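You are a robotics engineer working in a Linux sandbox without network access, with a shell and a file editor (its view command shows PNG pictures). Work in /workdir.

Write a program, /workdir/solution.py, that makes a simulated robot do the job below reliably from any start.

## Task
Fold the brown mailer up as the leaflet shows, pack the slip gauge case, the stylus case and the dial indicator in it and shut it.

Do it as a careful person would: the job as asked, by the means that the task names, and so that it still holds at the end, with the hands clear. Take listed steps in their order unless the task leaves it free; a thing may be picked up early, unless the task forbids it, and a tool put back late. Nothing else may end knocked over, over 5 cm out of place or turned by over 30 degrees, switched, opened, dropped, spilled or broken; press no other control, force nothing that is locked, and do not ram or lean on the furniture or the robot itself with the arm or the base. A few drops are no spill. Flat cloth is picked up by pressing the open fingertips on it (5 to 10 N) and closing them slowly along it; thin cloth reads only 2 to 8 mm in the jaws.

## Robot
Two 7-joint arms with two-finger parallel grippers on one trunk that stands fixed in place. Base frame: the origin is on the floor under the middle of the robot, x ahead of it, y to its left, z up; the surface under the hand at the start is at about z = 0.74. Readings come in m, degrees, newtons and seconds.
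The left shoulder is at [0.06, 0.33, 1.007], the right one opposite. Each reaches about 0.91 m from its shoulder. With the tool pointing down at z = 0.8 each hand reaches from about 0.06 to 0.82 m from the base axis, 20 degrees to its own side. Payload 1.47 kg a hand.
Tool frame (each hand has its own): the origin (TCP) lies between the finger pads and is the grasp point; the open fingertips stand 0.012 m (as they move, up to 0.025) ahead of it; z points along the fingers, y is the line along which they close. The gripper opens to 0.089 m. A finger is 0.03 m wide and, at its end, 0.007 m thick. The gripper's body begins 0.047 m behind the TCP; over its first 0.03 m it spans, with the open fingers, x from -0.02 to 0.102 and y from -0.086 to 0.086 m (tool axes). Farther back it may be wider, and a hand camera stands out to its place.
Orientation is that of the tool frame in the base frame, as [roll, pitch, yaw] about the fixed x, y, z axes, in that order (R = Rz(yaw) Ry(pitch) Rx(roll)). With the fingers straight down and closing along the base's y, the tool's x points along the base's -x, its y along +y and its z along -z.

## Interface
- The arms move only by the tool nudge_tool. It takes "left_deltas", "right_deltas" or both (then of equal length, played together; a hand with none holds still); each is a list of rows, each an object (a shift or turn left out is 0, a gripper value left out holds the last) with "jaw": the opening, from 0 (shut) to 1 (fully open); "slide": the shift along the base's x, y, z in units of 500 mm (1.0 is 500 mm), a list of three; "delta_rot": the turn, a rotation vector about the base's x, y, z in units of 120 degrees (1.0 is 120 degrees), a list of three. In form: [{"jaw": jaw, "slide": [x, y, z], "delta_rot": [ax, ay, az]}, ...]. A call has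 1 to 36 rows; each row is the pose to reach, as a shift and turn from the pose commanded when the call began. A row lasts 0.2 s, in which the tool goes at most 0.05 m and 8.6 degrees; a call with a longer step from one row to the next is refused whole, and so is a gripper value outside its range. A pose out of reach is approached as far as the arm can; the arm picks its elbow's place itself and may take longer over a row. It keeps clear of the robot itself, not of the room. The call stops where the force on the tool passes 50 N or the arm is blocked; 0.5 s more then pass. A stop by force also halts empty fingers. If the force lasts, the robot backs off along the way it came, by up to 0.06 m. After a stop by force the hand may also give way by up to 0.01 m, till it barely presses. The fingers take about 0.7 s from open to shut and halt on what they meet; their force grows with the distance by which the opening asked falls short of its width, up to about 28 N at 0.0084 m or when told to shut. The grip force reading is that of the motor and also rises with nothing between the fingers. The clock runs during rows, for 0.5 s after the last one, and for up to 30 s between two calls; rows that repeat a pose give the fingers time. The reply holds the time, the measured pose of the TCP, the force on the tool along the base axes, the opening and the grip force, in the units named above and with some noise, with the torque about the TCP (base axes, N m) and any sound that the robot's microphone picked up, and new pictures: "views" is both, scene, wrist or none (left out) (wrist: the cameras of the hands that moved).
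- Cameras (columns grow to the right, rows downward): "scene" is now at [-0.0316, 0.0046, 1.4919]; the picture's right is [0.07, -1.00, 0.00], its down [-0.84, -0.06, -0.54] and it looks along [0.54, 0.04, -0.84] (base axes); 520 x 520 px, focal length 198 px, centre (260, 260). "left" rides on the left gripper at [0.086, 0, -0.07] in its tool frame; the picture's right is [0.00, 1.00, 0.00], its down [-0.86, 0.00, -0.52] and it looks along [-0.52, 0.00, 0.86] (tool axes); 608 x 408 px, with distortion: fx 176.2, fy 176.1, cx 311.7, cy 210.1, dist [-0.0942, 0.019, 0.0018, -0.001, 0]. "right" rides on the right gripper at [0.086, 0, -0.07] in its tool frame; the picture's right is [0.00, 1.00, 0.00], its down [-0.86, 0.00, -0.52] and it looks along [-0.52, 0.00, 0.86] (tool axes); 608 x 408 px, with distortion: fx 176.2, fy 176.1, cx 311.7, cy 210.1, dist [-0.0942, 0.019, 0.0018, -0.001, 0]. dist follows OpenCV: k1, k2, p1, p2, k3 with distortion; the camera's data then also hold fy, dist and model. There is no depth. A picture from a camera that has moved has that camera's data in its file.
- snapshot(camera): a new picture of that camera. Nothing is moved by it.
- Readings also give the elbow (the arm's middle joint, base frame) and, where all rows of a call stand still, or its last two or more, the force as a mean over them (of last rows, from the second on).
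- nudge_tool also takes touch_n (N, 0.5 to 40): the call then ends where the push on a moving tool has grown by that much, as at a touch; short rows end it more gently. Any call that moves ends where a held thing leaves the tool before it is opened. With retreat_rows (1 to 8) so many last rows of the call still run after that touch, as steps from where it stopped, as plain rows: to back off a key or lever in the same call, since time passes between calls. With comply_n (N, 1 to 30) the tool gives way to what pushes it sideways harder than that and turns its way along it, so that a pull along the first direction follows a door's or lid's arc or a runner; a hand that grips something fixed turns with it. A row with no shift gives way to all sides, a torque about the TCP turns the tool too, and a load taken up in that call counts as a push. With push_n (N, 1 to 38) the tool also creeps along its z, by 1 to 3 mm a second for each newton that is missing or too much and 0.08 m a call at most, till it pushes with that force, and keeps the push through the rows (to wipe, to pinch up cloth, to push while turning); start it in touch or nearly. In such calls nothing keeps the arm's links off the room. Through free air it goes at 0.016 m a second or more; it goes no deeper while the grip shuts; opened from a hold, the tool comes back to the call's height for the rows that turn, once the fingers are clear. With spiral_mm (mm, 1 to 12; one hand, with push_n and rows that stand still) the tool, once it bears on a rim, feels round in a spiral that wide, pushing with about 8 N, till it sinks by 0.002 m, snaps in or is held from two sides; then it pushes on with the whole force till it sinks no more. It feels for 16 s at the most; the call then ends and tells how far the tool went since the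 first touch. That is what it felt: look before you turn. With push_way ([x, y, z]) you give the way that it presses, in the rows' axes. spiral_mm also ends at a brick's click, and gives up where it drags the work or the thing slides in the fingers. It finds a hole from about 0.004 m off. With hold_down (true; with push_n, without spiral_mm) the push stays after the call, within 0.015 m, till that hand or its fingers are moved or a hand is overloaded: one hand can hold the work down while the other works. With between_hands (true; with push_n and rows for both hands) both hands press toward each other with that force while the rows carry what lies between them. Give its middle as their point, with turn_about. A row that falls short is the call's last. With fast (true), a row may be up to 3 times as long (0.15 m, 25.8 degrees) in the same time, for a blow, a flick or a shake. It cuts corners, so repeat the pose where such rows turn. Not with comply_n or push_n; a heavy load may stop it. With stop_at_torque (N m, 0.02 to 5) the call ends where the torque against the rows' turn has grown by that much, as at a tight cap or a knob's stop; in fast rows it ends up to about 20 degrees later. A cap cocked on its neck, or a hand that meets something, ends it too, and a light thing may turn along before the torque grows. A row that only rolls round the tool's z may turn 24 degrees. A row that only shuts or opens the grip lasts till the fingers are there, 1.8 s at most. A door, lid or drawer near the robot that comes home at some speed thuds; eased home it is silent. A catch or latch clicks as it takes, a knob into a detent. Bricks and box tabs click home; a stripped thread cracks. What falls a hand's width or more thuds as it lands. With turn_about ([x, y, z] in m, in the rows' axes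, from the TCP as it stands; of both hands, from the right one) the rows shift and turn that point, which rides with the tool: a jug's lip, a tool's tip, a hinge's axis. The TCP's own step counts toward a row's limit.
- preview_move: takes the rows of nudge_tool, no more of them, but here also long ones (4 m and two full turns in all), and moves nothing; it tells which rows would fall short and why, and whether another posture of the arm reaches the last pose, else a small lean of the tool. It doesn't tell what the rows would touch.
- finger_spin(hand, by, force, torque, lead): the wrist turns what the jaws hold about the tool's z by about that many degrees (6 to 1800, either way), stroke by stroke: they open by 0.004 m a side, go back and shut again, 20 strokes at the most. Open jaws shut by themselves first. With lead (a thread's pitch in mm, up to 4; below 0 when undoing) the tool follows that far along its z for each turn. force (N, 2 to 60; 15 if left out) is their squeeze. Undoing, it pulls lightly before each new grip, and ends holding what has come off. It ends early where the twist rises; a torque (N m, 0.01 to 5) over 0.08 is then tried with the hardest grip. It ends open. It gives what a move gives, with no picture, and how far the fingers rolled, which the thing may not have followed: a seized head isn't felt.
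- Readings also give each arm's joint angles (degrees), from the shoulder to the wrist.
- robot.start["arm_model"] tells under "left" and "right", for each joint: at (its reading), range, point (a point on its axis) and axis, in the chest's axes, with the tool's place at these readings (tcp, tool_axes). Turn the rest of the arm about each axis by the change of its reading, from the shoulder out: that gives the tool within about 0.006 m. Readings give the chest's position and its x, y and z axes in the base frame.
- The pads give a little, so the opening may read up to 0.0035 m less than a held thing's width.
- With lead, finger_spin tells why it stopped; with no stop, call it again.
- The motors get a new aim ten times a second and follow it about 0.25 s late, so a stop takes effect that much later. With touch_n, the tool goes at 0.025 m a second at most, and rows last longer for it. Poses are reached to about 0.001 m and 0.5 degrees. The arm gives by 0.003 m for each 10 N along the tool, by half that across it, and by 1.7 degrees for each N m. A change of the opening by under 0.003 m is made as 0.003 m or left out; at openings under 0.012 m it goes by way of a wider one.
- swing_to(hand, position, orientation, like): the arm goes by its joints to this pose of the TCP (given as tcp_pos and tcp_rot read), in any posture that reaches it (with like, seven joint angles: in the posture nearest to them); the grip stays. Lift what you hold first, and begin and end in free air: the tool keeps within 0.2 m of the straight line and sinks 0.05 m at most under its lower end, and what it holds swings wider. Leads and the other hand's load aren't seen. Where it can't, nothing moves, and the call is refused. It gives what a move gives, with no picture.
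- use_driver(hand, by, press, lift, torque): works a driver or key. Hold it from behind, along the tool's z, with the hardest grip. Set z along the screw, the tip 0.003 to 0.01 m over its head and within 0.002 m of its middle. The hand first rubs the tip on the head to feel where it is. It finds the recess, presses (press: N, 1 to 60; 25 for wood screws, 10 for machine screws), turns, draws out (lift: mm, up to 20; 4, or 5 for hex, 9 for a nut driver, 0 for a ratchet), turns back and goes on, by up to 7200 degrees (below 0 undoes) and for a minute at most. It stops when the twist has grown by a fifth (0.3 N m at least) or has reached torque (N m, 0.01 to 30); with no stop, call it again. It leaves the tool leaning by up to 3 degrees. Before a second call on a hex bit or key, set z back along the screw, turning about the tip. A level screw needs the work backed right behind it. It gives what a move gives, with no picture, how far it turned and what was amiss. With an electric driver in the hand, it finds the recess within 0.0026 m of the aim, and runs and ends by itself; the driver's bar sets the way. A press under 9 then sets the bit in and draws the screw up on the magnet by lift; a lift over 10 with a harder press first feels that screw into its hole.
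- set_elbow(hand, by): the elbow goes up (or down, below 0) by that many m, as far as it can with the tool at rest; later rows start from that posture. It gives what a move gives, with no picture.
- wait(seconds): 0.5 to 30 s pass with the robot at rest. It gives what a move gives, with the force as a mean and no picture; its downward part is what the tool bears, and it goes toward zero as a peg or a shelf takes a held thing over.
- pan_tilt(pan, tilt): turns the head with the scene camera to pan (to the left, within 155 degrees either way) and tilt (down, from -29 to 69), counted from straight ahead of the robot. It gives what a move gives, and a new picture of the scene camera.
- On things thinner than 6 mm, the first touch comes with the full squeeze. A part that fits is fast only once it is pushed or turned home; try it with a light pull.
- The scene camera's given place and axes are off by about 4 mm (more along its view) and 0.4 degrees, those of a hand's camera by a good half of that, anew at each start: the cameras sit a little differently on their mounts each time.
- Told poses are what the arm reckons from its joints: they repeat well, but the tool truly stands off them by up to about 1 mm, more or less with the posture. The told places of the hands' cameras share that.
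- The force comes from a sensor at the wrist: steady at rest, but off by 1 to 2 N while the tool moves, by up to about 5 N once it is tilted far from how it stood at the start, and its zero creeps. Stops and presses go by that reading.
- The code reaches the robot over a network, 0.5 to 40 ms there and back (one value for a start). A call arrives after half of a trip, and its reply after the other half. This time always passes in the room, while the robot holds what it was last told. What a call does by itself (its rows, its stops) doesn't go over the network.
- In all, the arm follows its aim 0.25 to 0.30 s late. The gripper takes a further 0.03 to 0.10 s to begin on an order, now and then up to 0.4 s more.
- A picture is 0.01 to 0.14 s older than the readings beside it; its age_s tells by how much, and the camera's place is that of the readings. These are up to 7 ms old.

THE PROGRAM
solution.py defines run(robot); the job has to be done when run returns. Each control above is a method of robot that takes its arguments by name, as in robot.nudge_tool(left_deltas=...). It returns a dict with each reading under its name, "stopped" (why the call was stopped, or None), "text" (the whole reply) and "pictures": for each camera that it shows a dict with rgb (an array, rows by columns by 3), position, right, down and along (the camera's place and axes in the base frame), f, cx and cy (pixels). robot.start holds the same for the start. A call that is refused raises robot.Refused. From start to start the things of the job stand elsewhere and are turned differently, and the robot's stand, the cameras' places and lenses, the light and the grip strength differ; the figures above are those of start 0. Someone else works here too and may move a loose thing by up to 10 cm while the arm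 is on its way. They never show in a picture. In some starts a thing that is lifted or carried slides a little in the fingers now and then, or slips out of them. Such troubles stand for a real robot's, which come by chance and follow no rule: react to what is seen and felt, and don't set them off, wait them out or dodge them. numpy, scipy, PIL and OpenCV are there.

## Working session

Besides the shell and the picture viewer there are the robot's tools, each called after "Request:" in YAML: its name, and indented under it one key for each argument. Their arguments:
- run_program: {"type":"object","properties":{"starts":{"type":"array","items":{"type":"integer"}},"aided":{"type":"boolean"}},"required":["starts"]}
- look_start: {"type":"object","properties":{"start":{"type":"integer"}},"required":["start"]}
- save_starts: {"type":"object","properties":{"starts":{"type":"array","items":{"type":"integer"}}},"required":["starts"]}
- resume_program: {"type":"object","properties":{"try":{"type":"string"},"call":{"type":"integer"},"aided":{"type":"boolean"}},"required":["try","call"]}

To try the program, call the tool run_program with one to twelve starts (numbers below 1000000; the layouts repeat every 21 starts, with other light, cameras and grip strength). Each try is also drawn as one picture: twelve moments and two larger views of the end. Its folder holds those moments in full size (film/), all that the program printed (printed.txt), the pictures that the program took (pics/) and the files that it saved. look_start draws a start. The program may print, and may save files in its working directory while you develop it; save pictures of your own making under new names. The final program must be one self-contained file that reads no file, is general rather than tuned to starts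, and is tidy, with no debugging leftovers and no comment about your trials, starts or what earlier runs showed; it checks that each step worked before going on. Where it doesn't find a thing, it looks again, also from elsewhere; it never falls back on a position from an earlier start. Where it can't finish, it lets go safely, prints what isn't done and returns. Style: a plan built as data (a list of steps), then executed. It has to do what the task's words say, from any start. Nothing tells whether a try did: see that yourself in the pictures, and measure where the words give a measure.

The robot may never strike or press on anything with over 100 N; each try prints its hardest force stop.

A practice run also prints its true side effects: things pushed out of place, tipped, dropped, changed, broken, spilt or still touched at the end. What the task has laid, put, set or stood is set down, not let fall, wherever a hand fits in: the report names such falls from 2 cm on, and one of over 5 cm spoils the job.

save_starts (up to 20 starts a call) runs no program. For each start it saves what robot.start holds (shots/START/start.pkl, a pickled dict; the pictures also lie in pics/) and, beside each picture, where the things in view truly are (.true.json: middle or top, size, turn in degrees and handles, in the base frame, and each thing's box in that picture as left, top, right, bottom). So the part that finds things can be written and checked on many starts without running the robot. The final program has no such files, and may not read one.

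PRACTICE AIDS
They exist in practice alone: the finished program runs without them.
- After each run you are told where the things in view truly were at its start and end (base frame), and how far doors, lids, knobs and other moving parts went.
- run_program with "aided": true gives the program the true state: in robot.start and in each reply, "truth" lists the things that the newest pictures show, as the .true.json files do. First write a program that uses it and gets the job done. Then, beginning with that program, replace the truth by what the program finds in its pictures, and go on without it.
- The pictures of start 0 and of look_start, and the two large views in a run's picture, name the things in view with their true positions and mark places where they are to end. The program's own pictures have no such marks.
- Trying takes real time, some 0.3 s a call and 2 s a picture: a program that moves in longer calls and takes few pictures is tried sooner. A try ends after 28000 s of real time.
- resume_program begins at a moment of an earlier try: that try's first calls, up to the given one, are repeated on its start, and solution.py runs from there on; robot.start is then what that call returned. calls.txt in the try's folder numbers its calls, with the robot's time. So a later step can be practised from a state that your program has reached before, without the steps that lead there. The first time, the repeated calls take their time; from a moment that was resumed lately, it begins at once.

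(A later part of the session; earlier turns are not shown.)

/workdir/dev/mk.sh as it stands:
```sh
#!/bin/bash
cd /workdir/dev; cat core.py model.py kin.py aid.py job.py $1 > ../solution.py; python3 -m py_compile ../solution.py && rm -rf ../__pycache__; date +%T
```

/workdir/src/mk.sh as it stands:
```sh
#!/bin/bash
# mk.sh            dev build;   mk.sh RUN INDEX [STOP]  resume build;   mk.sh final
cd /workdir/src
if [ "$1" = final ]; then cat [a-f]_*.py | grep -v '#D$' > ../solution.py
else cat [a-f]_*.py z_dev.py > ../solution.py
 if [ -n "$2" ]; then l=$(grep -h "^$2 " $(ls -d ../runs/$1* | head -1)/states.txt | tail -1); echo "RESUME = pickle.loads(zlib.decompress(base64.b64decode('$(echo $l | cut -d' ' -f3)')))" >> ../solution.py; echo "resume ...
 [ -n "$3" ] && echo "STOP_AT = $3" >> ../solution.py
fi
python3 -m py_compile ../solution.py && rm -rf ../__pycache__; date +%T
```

```bash
cd /workdir/src && ./mk.sh final && wc /workdir/solution.py && sed -n 1,400p /workdir/solution.py
```

```text
17:56:18
 1489  9331 77577 /workdir/solution.py
"""Folds a roll-end mailer, packs three things in it and shuts it.

Lengths are in mm and angles in degrees. The mailer's own frame has its origin on the table under the middle of
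the box's floor, X to the right, Y toward the lid and Z up.
"""
import re
from collections import namedtuple
from contextlib import suppress

import cv2
import numpy as np
from scipy.spatial.transform import Rotation

HANDS = ('left', 'right')
SIDE = {'left': -1, 'right': 1}
OTHER = {'left': 'right', 'right': 'left'}
TABLE = 740.0
FULL = 88.8
UP = np.array([0., 0., 1.])


class Trouble(Exception):
    """A step did not work."""


def require(fact, complaint):
    if not fact:
        raise Trouble(complaint)


# ---------------------------------------------------------------- geometry

def sin(angle):
    return np.sin(np.radians(angle))


def cos(angle):
    return np.cos(np.radians(angle))


def wrapped(angle, period=360):
    return (angle + period / 2) % period - period / 2


def length(v):
    return float(np.linalg.norm(v))


def unit(v):
    return np.asarray(v, float) / length(v)


def turn(axis, angle):
    x, y, z = unit(axis)
    cross = np.array([[0, -z, y], [z, 0, -x], [-y, x, 0]])
    return np.eye(3) + sin(angle) * cross + (1 - cos(angle)) * cross @ cross


def twist(R, R0):
    """The rotation vector from R0 to R."""
    return Rotation.from_matrix(R @ R0.T).as_rotvec(degrees=True)


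def twisted(vector):
    return Rotation.from_rotvec(vector, degrees=True).as_matrix()


def rigid(R, p):
    T = np.eye(4)
    T[:3, :3], T[:3, 3] = R, p
    return T


def lying(place):
    """The frame of a thing that lies on the table at x, y, yaw."""
    return rigid(turn(UP, place[2]), [place[0], place[1], TABLE])


def about(point, axis, angle):
    R = turn(axis, angle)
    return rigid(R, np.asarray(point, float) - R @ np.asarray(point, float))


def carry(T, points):
    return np.asarray(points, float) @ T[:3, :3].T + T[:3, 3]


def at_height(points, z):
    points = np.asarray(points, float)
    return np.concatenate([points, np.full(points.shape[:-1] + (1,), z)], -1)


def lattice(*axes):
    return np.stack(np.meshgrid(*axes, indexing='ij'), -1).reshape(-1, len(axes)).astype(float)


def rectangle(x0, x1, y0, y1):
    return [(x0, y0), (x1, y0), (x1, y1), (x0, y1)]


def filling(outline, spacing):
    """Points spread over a convex outline."""
    outline = np.asarray(outline, np.float32)
    spans = [np.linspace(a + 1, b - 1, int((b - a) / spacing) + 2) for a, b in zip(outline.min(0), outline.max(0))]
    return np.array([p for p in lattice(*spans) if cv2.pointPolygonTest(outline, tuple(p), False) >= 0])


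def ramp(first, *legs):
    """The rows of values from first on through legs, each a number of rows and the values that it ends at."""
    rows = [np.array(first, float)]
    for count, *values in legs:
        rows += list(np.linspace(rows[-1], values, count + 1)[1:])
    return rows[1:]


# ---------------------------------------------------------------- the mailer and the things to pack

HALF_X, HALF_Y, WALL, CARD = 98.3, 61.5, 65.0, 3.0
MID = CARD / 2
LID_CREASE, TUCK_CREASE, WING_CREASE, EAR_CREASE = 126.5, 246.2, 87.3, 95.0


def panels():
    """Each panel of the flat blank: its parent, a point of its crease, its outward direction and its outline."""
    table = {
        'floor': (None, None, None, rectangle(-HALF_X, HALF_X, -HALF_Y, HALF_Y)),
        'front wall': ('floor', (0, -HALF_Y), (0, -1), rectangle(-EAR_CREASE, EAR_CREASE, -HALF_Y - WALL, -HALF_Y)),
        'back wall': ('floor', (0, HALF_Y), (0, 1), rectangle(-EAR_CREASE, EAR_CREASE, HALF_Y, LID_CREASE)),
        'lid': ('back wall', (0, LID_CREASE), (0, 1), rectangle(-WING_CREASE, WING_CREASE, LID_CREASE, TUCK_CREASE)),
        'tuck': ('lid', (0, TUCK_CREASE), (0, 1), [(-82, TUCK_CREASE), (82, TUCK_CREASE), (82, 288), (77, 299), (66, 303.5),
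                                                   (-66, 303.5), (-77, 299), (-82, 288)]),
    }
    ear = np.array([(EAR_CREASE, 64), (152, 64), (152, 108), (128, 121), (EAR_CREASE, 124.5)])
    wing = np.array([(WING_CREASE, 127.5), (104, 132), (119, 143), (143, 178), (143, 218), (WING_CREASE, 237)])
    for side, s in SIDE.items():
        for name, parent, crease, outline in (
                ('front ear', 'front wall', EAR_CREASE, ear * (1, -1)),
                ('back ear', 'back wall', EAR_CREASE, ear),
                ('wing', 'lid', WING_CREASE, wing),
                ('outer wall', 'floor', HALF_X, rectangle(HALF_X, 163.3, -62, 62)),
                ('wall top', f'{side} outer wall', 163.3, rectangle(163.3, 170, -60, 60)),
                ('inner wall', f'{side} wall top', 170, [(170, -59), (232, -56), (232, 56), (170, 59)])):
            table[f'{side} {name}'] = (parent, (s * crease, 0), (s, 0), np.array(outline) * (s, 1))
    return table


PANELS = panels()


def folded(folds):
    """For each panel, what takes it from its place in the flat blank to its place at these fold angles."""
    moved = {}
    for name, (parent, point, outward, _) in PANELS.items():
        moved[name] = moved[parent] if parent else np.eye(4)
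        if folds.get(name):
            moved[name] = moved[name] @ about([*point, MID], [outward[1], -outward[0], 0], folds[name])
    return moved


def prism(outline, foot, top):
    return np.vstack([at_height(outline, foot), at_height(outline, top)])


SLABS = {name: prism(panel[3], 0, CARD) for name, panel in PANELS.items()}
SPECKS = {name: at_height(filling(panel[3], 30), CARD) for name, panel in PANELS.items()}


def mailer_parts(place, folds, points=SLABS):
    """The corners, or other points, of each panel in the base frame."""
    frame = lying(place)
    return [carry(frame @ T, points[name]) for name, T in folded(folds).items()]


class Item:
    """A thing to pack.

    Its outline lies about the place of the grip, with its length along x, and shows between two heights. On the
    table its tones lie in a range and fall through three levels at its edge; against card a part of them, its
    tints, stands out. It is set down in the box at the X of its berth, with the hand leaning by lean, and pushed
    on to the X of its rest.
    """

    def __init__(self, outline, heights, tones, edge, tints, berth, rest, lean=0, stem=0):
        self.outline, self.heights, self.tones, self.edge, self.tints = np.array(outline), heights, tones, edge, tints
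        self.berth, self.rest, self.lean, self.stem, self.top = berth, rest, lean, stem, heights[1]
        self.width = np.ptp(self.outline[:, 1])
        self.radius = np.linalg.norm(self.outline, axis=1).max()
        corners = self.outline * (1 + 16 / self.outline.max(0))
        self.ring = at_height(np.linspace(corners, np.roll(corners, 1, 0), 48 // len(corners), endpoint=False).reshape(-1, 2), 8)

    def parts(self, place):
        return [carry(lying(place), prism(self.outline, *self.heights))]


CARD_EDGE = (0.5, 0, -0.55)
ITEMS = {
    'slip gauge case': Item(rectangle(-42.5, 42.5, -22, 22), (1, 18), (0.4, 2.8), (0.3, 0.2, -0.4), (1.3, 2.5), berth=24, rest=58),
    'stylus case': Item(rectangle(-37.5, 37.5, -15, 15), (1, 17), (2.8, 12), (0.2, 1.3, 0.1), (2.6, 12), berth=-1, rest=19),
    'dial indicator': Item([(21.5 * cos(a), 21.5 * sin(a)) for a in range(0, 360, 15)], (15, 16), (-0.3, 0.65),
                           (-0.25, -0.4, -0.6), (-0.3, 0.55), berth=-35, rest=-35, lean=7, stem=50),
}


# ---------------------------------------------------------------- the arms

def aim(along, camera):
    """The tool's axes with the fingers pointing along that way and the camera on that side."""
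    z = unit(along)
    x = unit(np.asarray(camera, float) - z * (z @ np.asarray(camera, float)))
    return np.stack([x, np.cross(z, x), z], 1)


def from_side(s, lean):
    return aim([-s * sin(lean), 0, -cos(lean)], [-s * cos(lean), 0, sin(lean)])


def from_front(lean):
    return aim([0, sin(lean), -cos(lean)], [0, -cos(lean), -sin(lean)])


def tips_ahead(opening):
    return np.sqrt(55.0 ** 2 - (opening / 2 - 9) ** 2) - 29.9


DOWN = aim(-UP, [-1, 0, 0])
STAY = (None, None, None)
POSTURES = {
    'elbow up': (22, 9, 6, 119, -4, 49, -149),
    'elbow out': (-90, 75, 84, 135, -47, 52, -155),
    'over the wing': (-34, 50, 101, 83, -50, 104, -164),
    'level': (-26, 22, 28, 135, 86, 80, -19),
    'camera out': (20, 0, 10, 110, 0, 70, 110),
}


class Linkage:
    """The kinematics of one arm."""

    def __init__(self, start, hand):
        model = start['arm_model'][hand]
        chest = rigid(np.array(start['chest axes']).T, np.array(start['chest position']) * 1000)
        self.at = np.array(model['at'])
        self.low, self.high = np.array(model['range']).T
        self.points = carry(chest, np.array(model['point']) * 1000)
        self.shoulder = self.points[1, :2]
        self.axes = np.array([chest[:3, :3] @ unit(a) for a in model['axis']])
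        self.cross = np.array([np.cross(np.eye(3), a) for a in self.axes])
        tool = Rotation.from_matrix(np.array(model['tool_axes']).T).as_matrix()
        self.tool = chest @ rigid(tool, np.array(model['tcp']) * 1000)

    def forward(self, q):
        """The tool's pose, and a point and the direction of each joint's axis."""
        angles = (q - self.at)[:, None, None]
        turns = np.eye(3) + sin(angles) * self.cross + (1 - cos(angles)) * self.cross @ self.cross
        R, p, points, axes = np.eye(3), np.zeros(3), [], []
        for point, axis, step in zip(self.points, self.axes, turns):
            points.append(R @ point + p)
            axes.append(R @ axis)
            R = R @ step
            p = points[-1] - R @ point
        return R @ self.tool[:3, 3] + p, R @ self.tool[:3, :3], np.array(points), np.array(axes)

    def solve(self, q, p, R):
        """The posture nearest to q that reaches the pose."""
        for _ in range(40):
            here, facing, points, axes = self.forward(q)
            error = np.concatenate([(p - here) / 300, np.radians(twist(R, facing))])
            miss = length(error)
            if miss < 1e-3:
                break
            J = np.hstack([np.cross(axes, here - points) / 300, axes]).T
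            for _ in range(2):
                step = np.degrees(J.T @ np.linalg.solve(J @ J.T + 1e-3 * np.eye(6), error * min(1, 0.4 / miss)))
                blocked = ((q <= self.low) & (step < 0)) | ((q >= self.high) & (step > 0))
                if not blocked.any():
                    break
                J = J * ~blocked
            q = np.clip(q + step, self.low, self.high)
        return q


class Arms:
    """Moves the hands through points, each a position, an orientation and an opening, or None for no change."""

    def __init__(self, robot):
        self.robot, self.last = robot, robot.start
        self.clicks = 0
        self.carried = {}
        self.goal = {hand: self.pose(hand) for hand in HANDS}
        self.links = {hand: Linkage(robot.start, hand) for hand in HANDS}

    def pose(self, hand):
        return (np.array(self.last[hand + '_tcp_pos']) * 1000,
                Rotation.from_euler('xyz', self.last[hand + '_tcp_rot'], degrees=True).as_matrix())

    def force(self, hand):
        return np.array(self.last[hand + '_contact_force'])

    def opening(self, hand):
        return self.last[hand + '_gripper_width'] * 1000

    def joints(self, hand):
        return np.array(self.last[hand + '_joint angles'])

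    def sync(self, *hands):
        self.goal.update({hand: self.pose(hand) for hand in hands})

    def note(self, reply):
        self.last = reply
        self.clicks += sum(line.count('click') for line in reply['text'].split('\n') if line.startswith('heard'))

    def wait(self, seconds):
        self.note(self.robot.wait(seconds=seconds))

    def within(self, hand, spot, reach):
        """The spot, drawn in till it is no further than that from the shoulder."""
        arm = spot[:2] - self.links[hand].shoulder
        return spot[:2] - unit(arm) * max(0, length(arm) - reach)

    def rise(self, hand, height):
        """Takes the hand up to that height over the table, or nearly."""
        here = self.goal[hand][0]
        if here[2] < TABLE + height:
            with suppress(Trouble):
                self.move({hand: [(np.array([*self.within(hand, here, 720 - 0.6 * height), TABLE + height]), None, None)]})
            self.sync(hand)
        require(self.goal[hand][0][2] > TABLE + height - 80, f'the {hand} hand does not come up')

    def swing(self, hand, posture, R):
        """Changes the arm's posture, high up and away from the work; where no way is found, it begins nearer."""
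        p = np.array([420, -265 * SIDE[hand], TABLE + 400])
        self.rise(hand, 370)
        like = self.links[hand].solve(np.array(POSTURES[posture], float), p, R)
        orientation = Rotation.from_matrix(R).as_euler('xyz', degrees=True)
        for _ in range(4):
            with suppress(self.robot.Refused):
                self.note(self.robot.swing_to(hand=hand, position=(p / 1000).tolist(), orientation=orientation.tolist(), like=like.tolist()))
                break
            with suppress(Trouble):
                self.move({hand: [((self.goal[hand][0] + p) / 2, None, None)]})
            self.sync(hand)
        self.sync(hand)
        here, facing = self.goal[hand]
        require(length(here - p) < 30 and length(twist(facing, R)) < 10, f'the {hand} arm did not get into its posture')

    def rows(self, paths, step):
        """The paths cut into rows that the hands go through together."""
        rows = {hand: [(*self.goal[hand], None)] for hand in paths}
        for index in range(max(map(len, paths.values()))):
            legs = {}
            for hand, path in paths.items():
                (p0, R0, _), (p, R, jaw) = rows[hand][-1], path[index] if index < len(path) else STAY
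                legs[hand] = (p0, R0, np.zeros(3) if p is None else p - p0, np.zeros(3) if R is None else twist(R, R0), jaw)
            count = max(1, *(int(np.ceil(max(length(leg[2]) / step, length(leg[3]) / 8.3))) for leg in legs.values()))
            for hand, (p0, R0, shift, roll, jaw) in legs.items():
                rows[hand] += [(p0 + shift * k / count, twisted(roll * k / count) @ R0, jaw) for k in range(1, count + 1)]
        return {hand: path[1:] for hand, path in rows.items()}

    def deltas(self, hand, rows):
        p0, R0 = self.goal[hand]
        return [{'slide': ((p - p0) / 500).tolist(), 'delta_rot': (twist(R, R0) / 120).tolist(),
                 **({} if jaw is None else {'jaw': float(np.clip(jaw / FULL, 0, 1))})} for p, R, jaw in rows]

    def move(self, paths, step=40, **options):
        """Tells whether the hands came to the end of their paths, and not to a touch."""
        restarts = 0
        while any(paths.values()):
            rows = self.rows(paths, step)
            self.note(self.robot.nudge_tool(**{hand + '_deltas': self.deltas(hand, rows[hand][:36]) for hand in rows}, **options))
            stopped, done = self.last['stopped'], 36
            if stopped:
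                self.sync(*(HANDS if 'left the tool' in stopped else rows))
            else:
                for hand in rows:
                    self.arrive(hand, *rows[hand][:36][-1][:2], pushing='push_n' in options)
            for hand, name in self.carried.items():
                require(self.opening(hand) > ITEMS[name].width - 9, f'the {name} slipped out of the fingers')
            if stopped and 'left the tool' in stopped and restarts < 6:
                row = re.search(r'row (\d+)', stopped)
                done, restarts = int(row.group(1)) - 1 if row else 0, restarts + 1
            elif stopped:
                require('touch_n' in options, stopped)
                return False
            paths = {hand: rows[hand][done:] for hand in rows}
        return True

    def arrive(self, hand, p, R, pushing):
        """Keeps track of the pose that the next rows count from."""
        here, facing = self.pose(hand)
        miss, askew, give = length(here - p), length(twist(facing, R)), length(self.force(hand))
        require(pushing or (miss < 20 + give and askew < 6), f'the {hand} hand fell short by {miss:.0f} mm and {askew:.0f} degrees')
        astray = pushing or miss > 1.0 + 0.8 * give or askew > 0.8 + 0.5 * give
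        self.goal[hand] = (here, facing) if astray else (p, R)


# ---------------------------------------------------------------- seeing

def sample(image, uv):
    """The image's values at these pixels; 0 outside it."""
    flat = np.clip(uv.reshape(-1, 2), -9, 9999).astype(np.float32)
```

```bash
sed -n 400,680p /workdir/solution.py
```

```text
    flat = np.clip(uv.reshape(-1, 2), -9, 9999).astype(np.float32)
    rows = np.vstack([flat, np.zeros((-len(flat) % 512 + 512, 2), np.float32)]).reshape(-1, 512, 2)
    return cv2.remap(image, rows, None, cv2.INTER_LINEAR).ravel()[:len(flat)].reshape(uv.shape[:-1])


class View:
    """One picture without its distortion. Its tone is -1 on the table, 1 on card and near 0 on grey things."""

    def __init__(self, picture, camera, casts, mounts):
        self.camera, self.mounts = camera, mounts
        self.told = np.array(picture['position']) * 1000
        self.axes = np.array([picture[k] for k in ('right', 'down', 'along')], float)
        self.focal = np.array([picture['f'], picture.get('fy', picture['f'])])
        self.centre = np.array([picture['cx'], picture['cy']], float)
        rgb = np.asarray(picture['rgb'], np.float32)
        if picture.get('dist') is not None:
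            lens = lambda centre: np.array([[self.focal[0], 0, centre[0]], [0, self.focal[1], centre[1]], [0, 0, 1]])
            maps = cv2.initUndistortRectifyMap(lens(self.centre), np.array(picture['dist'], float), None, lens(self.centre + 30),
                                               (rgb.shape[1] + 60, rgb.shape[0] + 60), cv2.CV_32FC1)
            rgb, self.centre = cv2.remap(rgb, *maps, cv2.INTER_LINEAR), self.centre + 30
        red, green, _ = cv2.split(cv2.GaussianBlur(rgb, (0, 0), 0.6))
        teal = (red < 0.92 * green) & (green > 60)
        if teal.mean() > 0.08 or camera not in casts:
            casts[camera] = 0.8 / np.median(red[teal] / green[teal]) if teal.any() else 1.0
        self.bright = red * np.float32(casts[camera])
        self.tone = (self.bright - green) / (self.bright + green + 8) / 0.103

    def project(self, points):
        """The pixels of these points, far outside the picture for those behind the camera."""
        shift, on_hand, of_arm = self.mounts[self.camera]
        seen = ((points - self.told) @ (twisted(of_arm) @ self.axes.T) - shift) @ twisted(on_hand)
        depth = seen[..., 2:]
        return np.where(depth > 10, self.centre + self.focal * seen[..., :2] / np.maximum(depth, 10), -1e4)

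    def cover(self, parts):
        """The pixels that these convex parts cover, and the two corners of each edge round each of them."""
        mask = np.zeros(self.tone.shape, np.float32)
        edges, first = [np.zeros((0, 2), int)], 0
        for part in parts:
            uv = self.project(part)
            if np.abs(uv).max() < 3000:
                hull = cv2.convexHull(uv.astype(np.float32), returnPoints=False).ravel()
                cv2.fillConvexPoly(mask, np.round(uv[hull] * 8).astype(np.int32), 1, shift=3)
                edges.append(first + np.stack([hull, np.roll(hull, -1)], 1))
            first += len(part)
        return mask, np.vstack(edges)

    def silhouette(self, parts):
        """Pixels along the outline of the parts, with the outward direction and the edge of each."""
        mask, edges = self.cover(parts)
        a, b = self.project(np.vstack(parts))[edges.T]
        sizes = np.linalg.norm(b - a, axis=1)
        counts = np.diff(np.floor(np.cumsum(sizes) / 3), prepend=0).astype(int)
        which = np.repeat(np.arange(len(edges)), counts)
        share = (np.arange(len(which)) - (np.cumsum(counts) - counts)[which] + 0.5) / counts[which]
        pixels = a[which] + (b - a)[which] * share[:, None]
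        outward = (b - a)[which][:, ::-1] * (1, -1) / sizes[which, None]
        keep = ((sample(mask, pixels + 2 * outward) + sample(mask, pixels + 4 * outward) < 0.1)
                & (sample(mask, pixels - 3 * outward) > 0.9))
        return pixels[keep], outward[keep], edges[which[keep]]

    def marks(self, parts, levels, reach):
        """Where, within reach of the outline of the parts, the tone falls through these levels."""
        pixels, outward, edges = self.silhouette(parts)
        offsets = np.arange(-reach - 2.5, reach + 3, 0.5)
        tones = sample(self.tone, pixels[:, None] + offsets[:, None] * outward[:, None])
        high, middle, low = levels
        inner, outer = tones[:, 5:-6], tones[:, 6:-5]
        found = (inner >= middle) & (outer < middle) & (tones[:, :-11] > high) & (tones[:, 11:] < low)
        shifts = np.where(found, offsets[5:-6] + 0.5 * (inner - middle) / np.maximum(inner - outer, 1e-6), 99)
        shift = shifts[np.arange(len(shifts)), np.abs(shifts).argmin(1)]
        keep = shift < 99
        return (pixels + shift[:, None] * outward)[keep], edges[keep]

    def votes(self, parts, levels):
        """How many places along the outline of the parts bear it out, and how many speak against it."""
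        pixels, outward, _ = self.silhouette(parts)
        inside, outside = (sample(self.tone, pixels + way * outward) for way in (-2.5, 2.5))
        return np.array([((inside > levels[0]) & (outside < levels[2])).sum(),
                         ((inside < -0.6) | (outside > levels[1] + 0.8)).sum()])

    def clutter(self, points, mailer):
        """The share of these points at which something bright shows that is neither the table nor the mailer."""
        uv = self.project(points)
        return ((sample(self.tone, uv) > -0.5) & (sample(self.bright, uv) > 60) & (sample(self.cover(mailer)[0], uv) < 0.5)).mean()

    def misses(self, corners, marks):
        pixels, edges = marks
        a, b = self.project(corners)[edges.T]
        along, off = b - a, pixels - a
        return (along[:, 0] * off[:, 1] - along[:, 1] * off[:, 0]) / (np.linalg.norm(along, axis=1) + 1e-9)


def fit(views, shape, guess, spread, levels=CARD_EDGE, reaches=(10, 6, 3, 2)):
    """The values, about guess, with which the outline of shape(values) suits the views best, and their uncertainty."""
    guess, spread = np.array(guess, float), np.array(spread, float)
    values = guess.copy()
    for reach in reaches:
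        parts = shape(values)
        marks = [view.marks(parts, levels, reach) for view in views]

        def misses(values):
            corners = np.vstack(shape(values))
            return np.concatenate([view.misses(corners, found) for view, found in zip(views, marks)])
        now = misses(values)
        slopes = np.stack([(misses(values + step) - now) / 0.05 for step in 0.05 * np.eye(len(values))], 1)
        change = np.zeros(len(values))
        for scale in (1, 0.5, 0.3, 0.25, 0.25):
            weights = 0.1 / (1 + ((now + slopes @ change) / (scale * reach)) ** 2)
            normal = slopes.T * weights @ slopes + np.diag(spread ** -2)
            change = -np.linalg.solve(normal, slopes.T * weights @ now + (values - guess) / spread ** 2)
        values += change
    return values, np.sqrt(np.diag(np.linalg.inv(normal)))


def votes(views, parts, levels=CARD_EDGE):
    return sum(view.votes(parts, levels) for view in views)


def merit(views, parts, levels=CARD_EDGE):
    return votes(views, parts, levels) @ (1, -1)


def search(views, specks, worth, around, span, steps, count=1):
    """Places, within span of around, at which the specks of a thing fall on the pixels of most worth, each with their mean worth."""
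    maps = [worth(view).astype(np.float32) for view in views]

    def scored(around, span, step):
        xs, ys, yaws = (c + d * np.arange(-(s // d), s // d + 1) for c, s, d in zip(around, span, step))
        shifts = at_height(lattice(xs, ys), TABLE)[:, None]
        scores = [sum(sample(image, view.project(specks @ turn(UP, yaw).T + shifts)).sum(1) for view, image in zip(views, maps))
                  for yaw in yaws]
        return lattice(xs, ys, yaws), np.transpose(scores).ravel()
    coarse, fine = np.array(steps)
    places, scores = scored(around, span, coarse)
    for _ in range(count):
        best = places[scores.argmax()]
        scores[(np.abs(places - best) < 2.5 * coarse).all(1)] = -np.inf
        near, worths = scored(best, coarse, fine)
        yield near[worths.argmax()], worths.max() / len(specks) / len(views)


def search_mailer(views, folds, around, span):
    specks = np.vstack(mailer_parts((0, 0, 0), folds, SPECKS)) - TABLE * UP
    worth = lambda view: np.interp(view.tone, (-0.9, -0.3, 0.5, 0.9), (-1.5, 0, 0, 1))
    return [place for place, _ in search(views, specks, worth, around, span, [(25, 25, 10), (6, 6, 2.5)], count=5)]


class Chart:
    """The table top as the views show it, in cells of the base frame."""
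    CELL = 4
    XS, YS = np.arange(200, 1000, CELL), np.arange(-760, 760, CELL)
    CELLS = lattice(XS, YS).reshape(len(XS), len(YS), 2)

    def __init__(self, views):
        seen = np.any([sample(view.tone, view.project(at_height(self.CELLS, TABLE))) < -0.6 for view in views], 0)
        self.bare = cv2.morphologyEx(seen.astype(np.uint8), cv2.MORPH_OPEN, np.ones((3, 3), np.uint8))
        require(self.bare.mean() > 0.1, 'the table is not in view')
        self.front = self.XS[self.bare.mean(1) > 0.2].min()
        self.right, self.left = self.YS[self.bare.mean(0) > 0.2][[0, -1]]

    def add(self, parts):
        """Counts the cells under and closely round these parts as table, as far as the table goes."""
        under = np.zeros_like(self.bare)
        for part in parts:
            cells = (part[:, 1::-1] - (self.YS[0], self.XS[0])) / self.CELL
            cv2.fillConvexPoly(under, cv2.convexHull(np.round(cells).astype(np.int32)), 1)
        self.bare |= cv2.dilate(under, np.ones((9, 9), np.uint8)) & (self.XS >= self.front)[:, None]

    def free(self, points):
        """For each point, whether no more than the table and the things of the job is there."""
        cells = (points[..., 1::-1] - (self.YS[0], self.XS[0])) / self.CELL
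        return sample(self.bare.astype(np.float32), cells) > 0.5

    def near(self, place, radius):
        return (self.bare > 0) & (np.linalg.norm(self.CELLS - place[:2], axis=2) < radius)

    @classmethod
    def candidates(cls, views, item, mailer, allowed):
        """Allowed cells where the item's colour lies with table or mailer all round it, the likeliest first."""
        def disc(radius):
            offsets = lattice(*[np.arange(-20, 21) * cls.CELL] * 2)
            return (np.linalg.norm(offsets, axis=1) <= radius).reshape(41, 41).astype(np.float32)
        core, ring = disc(0.6 * item.radius), disc(item.radius + 22) - disc(item.radius + 8)
        scores = []
        for view in views:
            uv = view.project(at_height(cls.CELLS, TABLE + item.top))
            tone, covered = sample(view.tone, uv), sample(view.cover(mailer)[0], uv) > 0.5
            like = (tone > item.tones[0]) & (tone < item.tones[1]) & ~covered & (sample(view.bright, uv) > 45)
            share = lambda mask, kernel: cv2.filter2D(mask.astype(np.float32), -1, kernel / kernel.sum())
            scores.append(share(like, core) * share((tone < -0.55) | covered, ring) ** 2)
        score = (np.max(scores, 0) + np.mean(scores, 0)) * allowed
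        for _ in range(3):
            if score.max() < 0.12:
                return
            best = cls.CELLS[np.unravel_index(score.argmax(), score.shape)]
            score[np.linalg.norm(cls.CELLS - best, axis=2) < 50] = 0
            yield best


def fit_item(views, item, mailer, around):
    """The item's place near around, with its stem along x if it has one; None if it doesn't stand out there by itself."""
    low, high = item.tones
    worth = lambda view: np.where(view.tone < -0.6, -1, np.where((view.tone > low) & (view.tone < high), 1, 0.3))
    guess, _ = next(search(views, at_height(filling(item.outline, 6), item.top), worth, (*around[:2], 0),
                           (21, 21, 0 if item.stem else 90), [(7, 7, 15), (2, 2, 3)]))
    place, _ = fit(views, item.parts, guess, (15, 15, 0.1 if item.stem else 20), item.edge, (6, 4, 3, 2))
    parts = item.parts(place)
    agree, against = votes(views, parts, item.edge)
    clearest = max(views, key=lambda view: view.votes(parts, item.edge)[0])
    if (agree < 0.3 * max(len(view.silhouette(parts)[0]) for view in views) or against > 0.7 * agree
            or clearest.clutter(carry(lying(place), item.ring), mailer) > 0.27):
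        return None
    if item.stem:
        yaws = np.arange(0, 360, 3)
        line = lambda aside: np.array([carry(lying([*place[:2], yaw]), lattice(range(29, item.stem - 3, 2), [aside], [8])) for yaw in yaws])
        tone = lambda aside: sum(np.minimum(sample(view.tone, view.project(line(aside))), 0.3).mean(1) for view in views)
        place[2] = yaws[(tone(0) - np.maximum(tone(-7), tone(7))).argmax()]
    return place


def find_item(views, item, mailer, allowed):
    for around in Chart.candidates(views, item, mailer, allowed):
        place = fit_item(views, item, mailer, around)
        if place is not None:
            return place
    return None


def find_packed(views, item, box, folds):
    """The item's place in the frame of the open box, or None if the hand cameras don't show it there."""
    low, high = item.tints
    panels = dict(zip(PANELS, mailer_parts(box, folds)))
    room = carry(lying(box), at_height(rectangle(-88, 88, -58, 58), CARD + item.top))

    def worth(view):
        hidden = view.cover([panels['front wall'], panels[f'{view.camera} inner wall']])[0]
        return np.where(hidden, -0.1, np.where((view.tone > low) & (view.tone < high) & (view.cover([room])[0] > 0), 1, -0.4))
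    place, score = next(search(views, at_height(filling(item.outline, 3), CARD + item.top), worth, box,
                               (36, 66, 0 if item.stem else 90), [(6, 6, 15), (1, 1, 3)]))
    place = np.array([*carry(np.linalg.inv(lying(box)), [*place[:2], TABLE])[:2], place[2] - box[2]])
    return place if score > 0.25 else None


class Eyes:
    """The three cameras, with their colour casts and their mounts: a shift and a twist on the hand, and a twist of the arm."""

    def __init__(self, robot):
        self.robot = robot
        self.casts = {}
        self.mounts = {camera: np.zeros((3, 3)) for camera in ('scene', *HANDS)}

    def views(self, *cameras):
        return [View(self.robot.snapshot(camera=camera)['pictures'][camera], camera, self.casts, self.mounts) for camera in cameras]

    def calibrate(self, views, place):
        """Fits the mounts of the cameras to their views of the flat blank; tells whether these then agree."""
        before, cameras = dict(self.mounts), sorted({view.camera for view in views})

        def shape(values):
            self.mounts.update(zip(cameras, values[3:].reshape(-1, 3, 3)))
            return mailer_parts(values[:3], {})
        guess = [*place, *np.ravel([before[camera] for camera in cameras])]
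        spread = [10, 10, 4, *np.repeat([(2.5, 0.3, 0.2) if camera in HANDS else (4, 0.4, 0.1) for camera in cameras], 3)]
        parts = shape(fit(views, shape, guess, spread, reaches=(10, 8, 6, 4, 3, 2))[0])
        if all(agree > 3 * against for agree, against in (view.votes(parts, CARD_EDGE) for view in views if view.camera in HANDS)):
            return True
        self.mounts.update(before)
        return False


# ---------------------------------------------------------------- the job

SQUARE = -90.0
PIVOT = np.array([0., 30, 0])
SLIP = 0.6
ELBOW_ROOM = rectangle(-380, 390, -190, 150), rectangle(0, 390, 150, 285)
LOOKOUTS = ((420, 220, 330), (560, 330, 300), (380, 420, 280), (600, 150, 330))
EASY_REACH = 650
AT_REST, LEANING, NEARLY_UPRIGHT, UPRIGHT = 67, 76, 88.5, 89
PACKING_LEAN = 10
```

```bash
sed -n 680,1100p /workdir/solution.py
```

```text
PACKING_LEAN = 10
ROOM_TO_TURN = 280
CLEAR_OF_FLAPS = np.array([-86, -54]), np.array([86, 62])
WING_BITE, LID_TILT = 50, 55


class Job:
    def __init__(self, robot):
        self.arms, self.eyes = Arms(robot), Eyes(robot)
        self.place = self.site = self.chart = None
        self.folds = {name: 0 for name in PANELS}
        self.lying = {}
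        self.slid = 0

    # -------- moving in the mailer's frame

    @property
    def axes(self):
        return turn(UP, self.place[2])

    def at(self, tip, R, opening=0., on=np.eye(4)):
        """The point that puts the fingertips there, in the mailer's frame as moved by on."""
        T = lying(self.place) @ on
        R = T[:3, :3] @ R
        return carry(T, tip) - R[:, 2] * tips_ahead(opening), R, opening

    def panel(self, name, **folds):
        return folded({**self.folds, **{key.replace('_', ' '): angle for key, angle in folds.items()}})[name]

    def local(self, point):
        return carry(np.linalg.inv(lying(self.place)), point)

    def tip(self, hand):
        p, R = self.arms.pose(hand)
        return self.local(p + R[:, 2] * tips_ahead(self.arms.opening(hand)))

    def shifted(self, hand, by, jaw=None):
        return self.arms.goal[hand][0] + self.axes @ np.asarray(by, float), None, jaw

    def moved(self, hand, T):
        p, R = self.arms.goal[hand]
        return carry(T, p), T[:3, :3] @ R, None

    def go(self, hand, *points, **options):
        return self.arms.move({hand: points}, **options)

    def press(self, hand, force, way=-UP, rows=5, **options):
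        self.go(hand, *[STAY] * rows, push_n=force, push_way=(self.axes @ unit(way)).tolist(), **options)

    def hold_down(self, hand, spot, R, force=22):
        low = CARD + 15 * abs(R[2, 0]) + 4 * abs(R[2, 1])
        self.go(hand, self.at([*spot, low + 30], R), self.at([*spot, low + 2], R))
        self.go(hand, self.at([*spot, low - 5], R), touch_n=3, step=1.4)
        self.press(hand, force, hold_down=True, rows=3)

    def lift(self, *hands, by=45):
        self.arms.move({hand: [self.shifted(hand, by * UP), STAY] for hand in hands})
        self.arms.sync(*hands)

    def vantage(self, hand):
        return self.at([SIDE[hand] * 145, -60, 180], from_front(0) @ turn(UP, 15 * SIDE[hand]), FULL)

    def aside(self, hand):
        return self.at([SIDE[hand] * 290, -40, 200], from_front(0) @ turn(UP, 35 * SIDE[hand]), FULL)

    def elbows_up(self):
        for hand in HANDS:
            self.arms.swing(hand, 'elbow up', self.lookout(hand, *LOOKOUTS[0])[1])

    def recentre(self, hand):
        """Draws the mailer, which that hand holds, to the work place."""
        self.go(hand, self.moved(hand, lying(self.site) @ np.linalg.inv(lying(self.place))), step=15)
        self.place = self.site.copy()

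    # -------- looking

    def parts(self):
        return mailer_parts(self.place, self.folds)

    def locate(self, views, free=(), odds=3.5):
        """Finds the mailer and the angles of the free folds in the views; tells whether they bear that out."""
        def shape(values):
            return mailer_parts(values[:3], {**self.folds, **dict(zip(free, values[3:]))})

        def guesses():
            angles = [self.folds[name] for name in free]
            if self.place is not None:
                yield [[*self.place, *angles]] + [[*self.place, angle, *angles[1:]] for angle in range(5, 90, 20) if free]
                yield [[*place, *angles] for place in search_mailer(views, self.folds, self.place, (125, 125, 40))]
            yield [[*place, *angles] for place in search_mailer(views, self.folds, (560, -40, 0), (200, 275, 180))]
        for group in guesses():
            fits = [fit(views, shape, guess, [12, 12, 5] + [8] * len(free)) for guess in group]
            values, doubt = max(fits, key=lambda found: merit(views, shape(found[0])))
            agree, against = votes(views, shape(values))
            if agree > 50 and agree > odds * against and doubt[:3].max() < 2:
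                self.place = np.array([*values[:2], wrapped(values[2])])
                self.folds.update(zip(free, values[3:]))
                return True
        return False

    def look(self, *hands, free=()):
        """Looks at the mailer from above with these hands, and again from higher up if it isn't found."""
        self.arms.move({hand: [self.vantage(hand), STAY] for hand in hands})
        views = self.eyes.views(*hands)
        if not self.locate(views, free):
            self.arms.move({hand: [self.shifted(hand, [SIDE[hand] * 60, -30, 110]), STAY] for hand in hands})
            views = self.eyes.views('scene', *hands)
            require(self.locate(views, free), 'the mailer is not to be seen in the state that it should be in')
        return views

    def note_items(self, views, names, radius=160):
        """Notes where these things lie, within that radius of where they were; gives those that the views don't show."""
        found = {name: find_item(views, ITEMS[name], self.parts(), self.chart.near(self.lying[name], radius) if name in self.lying else 1)
                 for name in names}
        self.lying.update({name: place for name, place in found.items() if place is not None})
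        return [name for name, place in found.items() if place is None]

    def lookout(self, hand, x, y, height):
        return np.array([x, -SIDE[hand] * y, TABLE + height]), turn(UP, -15 * SIDE[hand]) @ DOWN, FULL

    def seek(self, name):
        for lookout, radius in zip(LOOKOUTS, (160, 160, 400, 1000)):
            for hand in HANDS:
                self.go(hand, *self.detour(hand, self.lookout(hand, *lookout)), STAY)
            if not self.note_items(self.eyes.views('scene', *HANDS), [name], radius):
                return
        raise Trouble(f'the {name} is not to be seen')

    def survey(self):
        """Finds the blank, the things to pack and a work place that is clear of the leaflet."""
        views = [View(picture, camera, self.eyes.casts, self.eyes.mounts) for camera, picture in self.arms.robot.start['pictures'].items()]
        self.lying = {}
        self.elbows_up()
        for lookout in LOOKOUTS:
            self.arms.move({hand: [self.lookout(hand, *lookout), STAY] for hand in HANDS})
            fresh = self.eyes.views('scene', *HANDS)
            views += fresh
            if self.locate(fresh, odds=0.7) and self.eyes.calibrate(fresh, self.place):
                break
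        else:
            raise Trouble('the blank is not to be seen')
        for name in self.note_items(fresh, ITEMS):
            self.seek(name)
        self.chart = Chart(views)
        self.chart.add(self.parts() + [ITEMS[name].parts(place)[0] for name, place in self.lying.items()])
        needed = at_height(np.vstack([filling(rectangle(-420, 420, -60, 155), 15), filling(rectangle(-170, 170, 155, 260), 15),
                                      filling(rectangle(-105, 105, 260, 330), 15)]), 0)
        sites = [np.array([x, y, SQUARE]) for x in range(460, 531, 5) for y in range(-120, 41, 10) if x > self.chart.front + 75]
        require(sites, 'the table is too far away')
        self.site = min(sites, key=lambda site: length((site[:2] - (495, -10)) * (1, 0.6))
                        + 20 * (~self.chart.free(carry(lying(site), needed))).sum())

    # -------- making room and sliding the blank to the work place

    def route(self):
        """The places through which the blank slides to the work place, the way round that keeps clear of the leaflet."""
        start, end = (carry(lying(place), PIVOT)[:2] for place in (self.place, self.site))
        short = wrapped(self.site[2] - self.place[2])
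        routes = []
        for by in (short, short - np.sign(short) * 360) if abs(short) > 120 else (short,):
            shares = np.linspace(0, 1, 25)
            yaws = self.place[2] + by * shares
            routes.append(np.array([[*(start + (end - start) * share - (turn(UP, yaw) @ PIVOT)[:2]), yaw] for share, yaw in zip(shares, yaws)]))

        def hindrances(route):
            specks = np.vstack([part for place in route for part in mailer_parts(place, {}, SPECKS)])
            return (~self.chart.free(specks[specks[:, 0] > self.chart.front + 10])).sum() + 0.2 * np.ptp(route[:, 2])
        return min(routes, key=hindrances)

    def taken(self):
        """Points of the table that the blank or the hands are going to sweep."""
        room = at_height(np.vstack([filling(zone, 25) for zone in ELBOW_ROOM]), 0)
        swept = [part for place in self.route()[::2] for part in mailer_parts(place, {}, SPECKS)]
        return np.vstack([carry(lying(self.site), room), *swept])[:, :2]

    def in_the_way(self, name, taken):
        item = ITEMS[name]
        outline = np.vstack([item.outline, [item.stem, 0]])
        corners = carry(lying(self.lying[name]), at_height(outline, 0))[:, :2]
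        return np.linalg.norm(corners[:, None] - taken, axis=2).min() < 20 or length(self.from_shoulder(self.lying[name])) > EASY_REACH

    def hand_for(self, place):
        return 'left' if place[1] > self.site[1] else 'right'

    def from_shoulder(self, place):
        return place[:2] - self.arms.links[self.hand_for(place)].shoulder

    def park(self, name, taken):
        """Sets the thing down at the nearest spot that is out of the way."""
        spots = lattice(np.arange(max(self.chart.front + 60, 380), 720, 15), np.arange(self.chart.right + 50, self.chart.left - 50, 10))
        around = at_height(filling(rectangle(-45, 90, -45, 45), 15), 0)
        others = [place[:2] for other, place in self.lying.items() if other != name]
        spots = [spot for spot in spots if np.linalg.norm(taken - spot, axis=1).min() > 78 and length(self.from_shoulder(spot)) < EASY_REACH - 15
                 and all(length(spot - other) > 115 for other in others) and self.chart.free(around + [*spot, 0]).all()]
        require(spots, f'there is no room to put the {name} aside')
        spot = min(spots, key=lambda spot: length(spot - self.lying[name][:2]) + 0.5 * length(spot - (520, 0)))
        hand, _, lean = self.pick(name, outward=True)
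        place = np.array([*spot, -SIDE[hand] * 55])
        above, near, lowest = (self.grip(name, place, lean, height) for height in (26, 7, -4))
        self.go(hand, self.shifted(hand, 26 * UP), *self.round_to(hand, above), near, step=30)
        self.set_down(hand, name, lowest, 8)
        self.lying[name] = place
        self.lift(hand, by=70)

    def stroke(self):
        """Slides the blank a part of its way under two fingertips, which go further than it does."""
        route = self.route()
        start, end = (carry(lying(place), PIVOT) for place in (route[0], route[-1]))
        by = route[-1, 2] - route[0, 2]
        share = 1 / np.ceil(max(abs(by) / 48, length(end - start) / 70)) / SLIP
        shift, by = (end - start) * share, by * share

        def fingertip(hand, part, height):
            s = SIDE[hand]
            R = aim([0, s * sin(8), -cos(8)], [-cos(20), s * sin(20), 0])
            spot = start + shift * (part - 0.5 * (1 - SLIP)) + turn(UP, by * (part - 0.5)) @ [0, -s * 115, CARD + height]
            return spot - R[:, 2] * tips_ahead(0), R, 0
        parts = np.linspace(0, 1, 2 + int((length(shift) + 2 * abs(by)) / 12))[1:]
        push = dict(push_n=4, push_way=(-UP).tolist())
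        self.arms.move({hand: [fingertip(hand, 0, 70), fingertip(hand, 0, 3)] for hand in HANDS})
        self.arms.move({hand: [STAY] * 3 for hand in HANDS}, **push)
        self.arms.move({hand: [(self.arms.goal[hand][0] + fingertip(hand, part, 0)[0] - fingertip(hand, 0, 0)[0], None, None) for part in parts]
                        for hand in HANDS}, **push)
        self.lift(*HANDS, by=40)
        centre, yaw = start + shift * SLIP, self.place[2] + by * SLIP
        self.place = np.array([*(centre - turn(UP, yaw) @ PIVOT)[:2], yaw])

    def at_work_place(self):
        return length(self.place[:2] - self.site[:2]) < 20 and abs(wrapped(self.place[2] - SQUARE)) < 6

    def make_room(self):
        """Puts aside what is in the way and slides the blank to the work place, looking again before each move."""
        for _ in range(16):
            self.arms.move({hand: [*self.round_to(hand, self.lookout(hand, 470, 230, 240)), STAY] for hand in HANDS})
            views = self.eyes.views(*HANDS)
            require(self.locate(views) or self.locate(self.eyes.views('scene', *HANDS)), 'the blank is not to be seen')
            self.note_items(views, ITEMS)
            taken = self.taken()
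            blocking = [name for name in ITEMS if self.in_the_way(name, taken)]
            if blocking:
                self.park(max(blocking, key=lambda name: abs(self.lying[name][1])), taken)
            elif self.at_work_place():
                return
            else:
                self.stroke()
        raise Trouble('the blank does not come to the work place')

    def calibrate(self):
        """Learns how the hand cameras sit, from views of the blank with each hand turned two ways."""
        self.elbows_up()
        views = self.look(*HANDS)
        for hand in HANDS:
            s, other = SIDE[hand], OTHER[hand]
            self.arms.move({hand: [self.at([s * 10, 30, 170], aim(-UP, [-s, 0.3, 0]), FULL), STAY, STAY], other: [self.aside(other)]})
            views += self.eyes.views(hand)
            self.go(hand, self.vantage(hand))
        require(self.eyes.calibrate(views, self.place), 'the views of the blank do not agree')

    # -------- the front and back walls

    def raise_front_wall(self):
        """Buckles the front wall up by its edge while the floor is held down, and bends it well past upright.

        A first, short buckle leaves the edge off the table, where the finger gets a better hold of it.
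        """
        x, spot, forward = -30, (-15, 42), np.array([0., 1, 0])
        R, hold = from_front(0), aim([-0.6 * sin(25), -0.8 * sin(25), -cos(25)], [-0.9, 0.4, 0])
        edge = np.array([x, -HALF_Y - WALL, 0.4])

        def arc(angle):
            return np.array([0, -WALL * cos(angle), WALL * sin(angle)])

        def buckle(*angles):
            self.go('left', self.at(edge - 20 * forward + 3 * UP, R), self.at(edge - 19 * forward + UP, R), self.at(edge - 18 * forward, R))
            self.go('left', self.at(edge - 8 * forward, R), touch_n=2, step=1.4)
            self.press('left', 13, forward)
            for first, last in zip(angles, angles[1:]):
                self.go('left', *[self.shifted('left', arc(angle) - arc(first)) for angle in np.linspace(first, last, 5)[1:]],
                        push_n=13, push_way=(self.axes @ -unit(arc((first + last) / 2 - 5))).tolist())

        def behind(angle):
            if angle < 90:
                return self.at([x, -HALF_Y - 15 - MID - WALL * cos(angle), np.interp(angle, (35, 90), (14, 45))], R)
            leaning = from_front(np.interp(angle, (100, 140), (0, 15)))
            return self.at(carry(self.panel('front wall', front_wall=angle), [x, -HALF_Y - 46, 0]) + 15 * leaning[:, 0], leaning)
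        self.look(*HANDS, free=['front wall'])
        flat = self.folds['front wall'] < 20
        if flat and not self.at_work_place():
            self.make_room()
            self.look(*HANDS)
        self.arms.move({'right': [self.at([60, 50, 110], hold), self.at([*spot, 50], hold)],
                        'left': [self.at(edge + [-70, -30, 110], R), self.at(edge - 24 * forward + 50 * UP, R)]})
        self.hold_down('right', spot, hold)
        if flat:
            buckle(0, 10, 22)
            self.go('left', self.at(edge - 19 * forward + 10 * UP, R), step=7)
            buckle(0, 30, 62)
            self.go('left', self.shifted('left', [0, -20, -4]), self.shifted('left', [0, -42, -6]), STAY, step=12)
            self.arms.sync('left')
            self.place[:2] += (self.axes @ (self.tip('right') - [*spot, 0]))[:2]
        self.go('left', self.at(edge - 18 * forward + 14 * UP, R), *[behind(angle) for angle in np.linspace(35, 137, 11)])
        self.go('left', *[behind(angle) for angle in (120, 100, 80, 60)], self.at([x, -125, 95], R), step=25)
        self.lift('right', by=70)
        self.folds['front wall'] = AT_REST
        self.look(*HANDS, free=['front wall'])
        require(self.folds['front wall'] > 52, 'the front wall does not stay up')
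        self.folds['front wall'] = min(self.folds['front wall'], AT_REST)

    def wall_pinch(self, hand, angle, depth=28, opening=0):
        """The point astride the front wall, with the hand leaning inward so that the wrist stays bent."""
        x, lean = {'left': (-35, -5), 'right': (62, 8)}[hand]
        R = aim([sin(lean), cos(lean), 0], [-SIDE[hand], 0, 0])
        return self.at([x, -HALF_Y - WALL + depth, MID], R, opening, self.panel('front wall', front_wall=angle))

    def take_front_wall(self, hand, angle):
        """Pinches the front wall, sets it to that angle and draws the mailer to the work place."""
        first = self.folds['front wall'] + 9
        self.go(hand, self.wall_pinch(hand, first, -40, 40), self.wall_pinch(hand, first, 28, 40))
        self.go(hand, self.wall_pinch(hand, first))
        require(1.5 < self.arms.opening(hand) < 6, 'the front wall is not between the fingers')
        self.place = self.site.copy()
        self.go(hand, self.wall_pinch(hand, angle), step=15)

    def leave_front_wall(self, hand):
        self.go(hand, self.wall_pinch(hand, LEANING), *[self.wall_pinch(hand, LEANING, 28, 40)] * 3, self.wall_pinch(hand, LEANING, -30, 40))

    def tilted(self, hand, angle, crease=HALF_X):
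        """The point at which that hand has rolled the mailer onto a crease on its own side."""
        s = SIDE[hand]
        return self.moved(hand, about(carry(lying(self.place), [s * crease, 0, 0]), self.axes @ [0, s, 0], angle))

    def raise_back_wall(self):
        """Gets a finger under the lid and bends the back wall well past upright while the blank is held down."""
        def behind(angle):
            R = from_side(1, np.interp(angle, (12, 32), (66, 88)))
            on = self.panel('back wall', back_wall=angle)
            face = on[:3, 2]
            return self.at(carry(on, [np.interp(angle, (20, 40), (100, 90)), HALF_Y + 145, 0]) - R[:, 0] * 15 * np.clip(face[2] * 4, -1, 1) - R[:, 1] * 5 * np.sign(face @ R[:, 1]), R)
        low = from_side(1, 66)
        self.look(*HANDS, free=['back wall', 'lid'])
        if self.folds['back wall'] < 25:
            self.go('right', self.at([220, 60, 150], from_side(1, 30)))
            self.take_front_wall('left', LEANING)
            self.go('right', self.at([200, 205, 80], low), self.at([170, 205, 18], low))
            self.go('left', self.tilted('left', 9, HALF_X + WALL))
            self.go('right', self.at([100, 205, 18], low))
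            self.leave_front_wall('left')
            self.go('left', self.at([-30, -10, 90], from_side(-1, 10)))
            self.hold_down('left', (-30, -10), from_side(-1, 10))
            self.go('right', *[behind(angle) for angle in (15, 25, 35, 45, 55, 64, 73, 82, 90, 80, 70, 60, 50, 38)])
            self.lift('left', by=100)
            self.folds['back wall'] = 39
            self.look('left', free=['back wall'])
            require(self.folds['back wall'] > 25, 'the finger does not get under the lid')
        else:
            p, R, _ = behind(self.folds['back wall'] - 20)
            self.go('right', self.at([260, 0, 170], from_side(1, 40)), (p + self.axes @ [110, 0, 0], R, 0), (p, R, 0))
        self.go('left', self.at([-187, -10, 100], from_side(-1, 42)))
        self.hold_down('left', (-187, -10), from_side(-1, 42), 28)
        self.go('right', *[behind(angle) for angle in (*range(55, 136, 10), 141, 146, 150)])
        self.arms.wait(7)
        self.go('right', *[behind(angle) for angle in np.linspace(140, 70, 10)])
        self.go('right', self.shifted('right', [110, 10, 0]), self.at([240, 0, 170], from_side(1, 45)))
        self.lift('left', by=100)
        self.folds.update({'back wall': 78, 'lid': 5})
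        self.look(*HANDS, free=['back wall', 'lid'])
        require(self.folds['back wall'] > 70, 'the back wall does not stay up')

    # -------- the ears

    def fold_ear(self, hand, wall):
        """Pushes the ear in from behind, then squeezes it flat against its wall so that it springs back to square.

        At the back wall the hand comes in tipped forward, so that its camera passes in front of the lid's wing.
        Tells whether the fingers felt the ear on the wall.
        """
        s, w = SIDE[hand], {'front': -1, 'back': 1}[wall]
        on = folded({f'{wall} wall': UPRIGHT})[f'{wall} wall']
        R = aim([-s * sin(68), -w * cos(68), 0], [-s * cos(68), w * sin(68), 0])

        def go(first, *legs):
            self.go(hand, *[self.at([s * (EAR_CREASE + out), w * (HALF_Y + 32), MID + (inner + outer) / 2],
                                    turn([1, 0, 0], tipped * (w > 0)) @ R, inner - outer, on) for out, inner, outer, tipped in ramp(first, *legs)])
        go((85, -28, -28, 0), (1, 85, -28, -28, 0), (1, 45, -28, -28, 0), (2, 45, 0, 0, 0), (1, 41, 13, 13, 5), (1, 32, 25, 25, 10),
           (3, 20, 33, 33, 14), (3, 18, 38, -24, 14), (1, 18, 38, -24, 14), (2, -7, 38, -24, 14), (3, -7, 38, -5, 14))
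        go((-7, 38, -5, 14), (2, -25, 36, -4, 12), (6, -25, 3.5, -1.5, 0), (6, -25, 3.5, -1.5, 0))
        felt = self.arms.opening(hand) > 5.6
        go((-25, 3.5, -1.5, 0), (6, -25, 36, -2.5, 5), (2, -7, 38, -4, 10), (2, 30, 38, -7, 10), (2, 85, 38, -7, 0))
        return felt

    def fold_ears(self, hand):
        """Folds both ears on that side while the other hand holds the front wall upright."""
        self.look(*HANDS, free=['back wall', 'lid'])
        self.go(hand, self.at([SIDE[hand] * 230, -60, 140], from_side(SIDE[hand], 35)))
        self.take_front_wall(OTHER[hand], NEARLY_UPRIGHT)
        for wall in ('front', 'back'):
            ear = f'{hand} {wall} ear'
            require(self.folds[ear] or self.fold_ear(hand, wall), f'the {ear} does not fold')
            self.folds[ear] = 93
        self.go(hand, self.at([SIDE[hand] * 210, -20, 130], from_side(SIDE[hand], 45)))
        self.leave_front_wall(OTHER[hand])

    def square_up(self):
        """Pinches the tips of both left ears, with the walls leaning alike, and pushes them down till the walls stand.

        The walls stop a little short of upright, for the side walls have to pass between them.
        """
        R, arm = from_front(18), 60
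        self.folds.update({'front wall': AT_REST, 'back wall': LEANING, 'lid': 3})
        self.look(*HANDS, free=['back wall'])
        self.take_front_wall('right', LEANING)
        self.folds['front wall'] = LEANING
        self.look('left', free=['back wall'])
        back = self.folds['back wall'] + 0.8
        front = back + 1.5

        def pinch(height, opening):
            return self.at(np.array([-EAR_CREASE, 1, 11 + arm * cos(back)]) - R[:, 2] * height, R, opening)
        self.arms.move({'right': [self.wall_pinch('right', front)], 'left': [pinch(90, 30)]})
        self.go('left', pinch(0, 30))
        self.go('left', pinch(0, 0))
```

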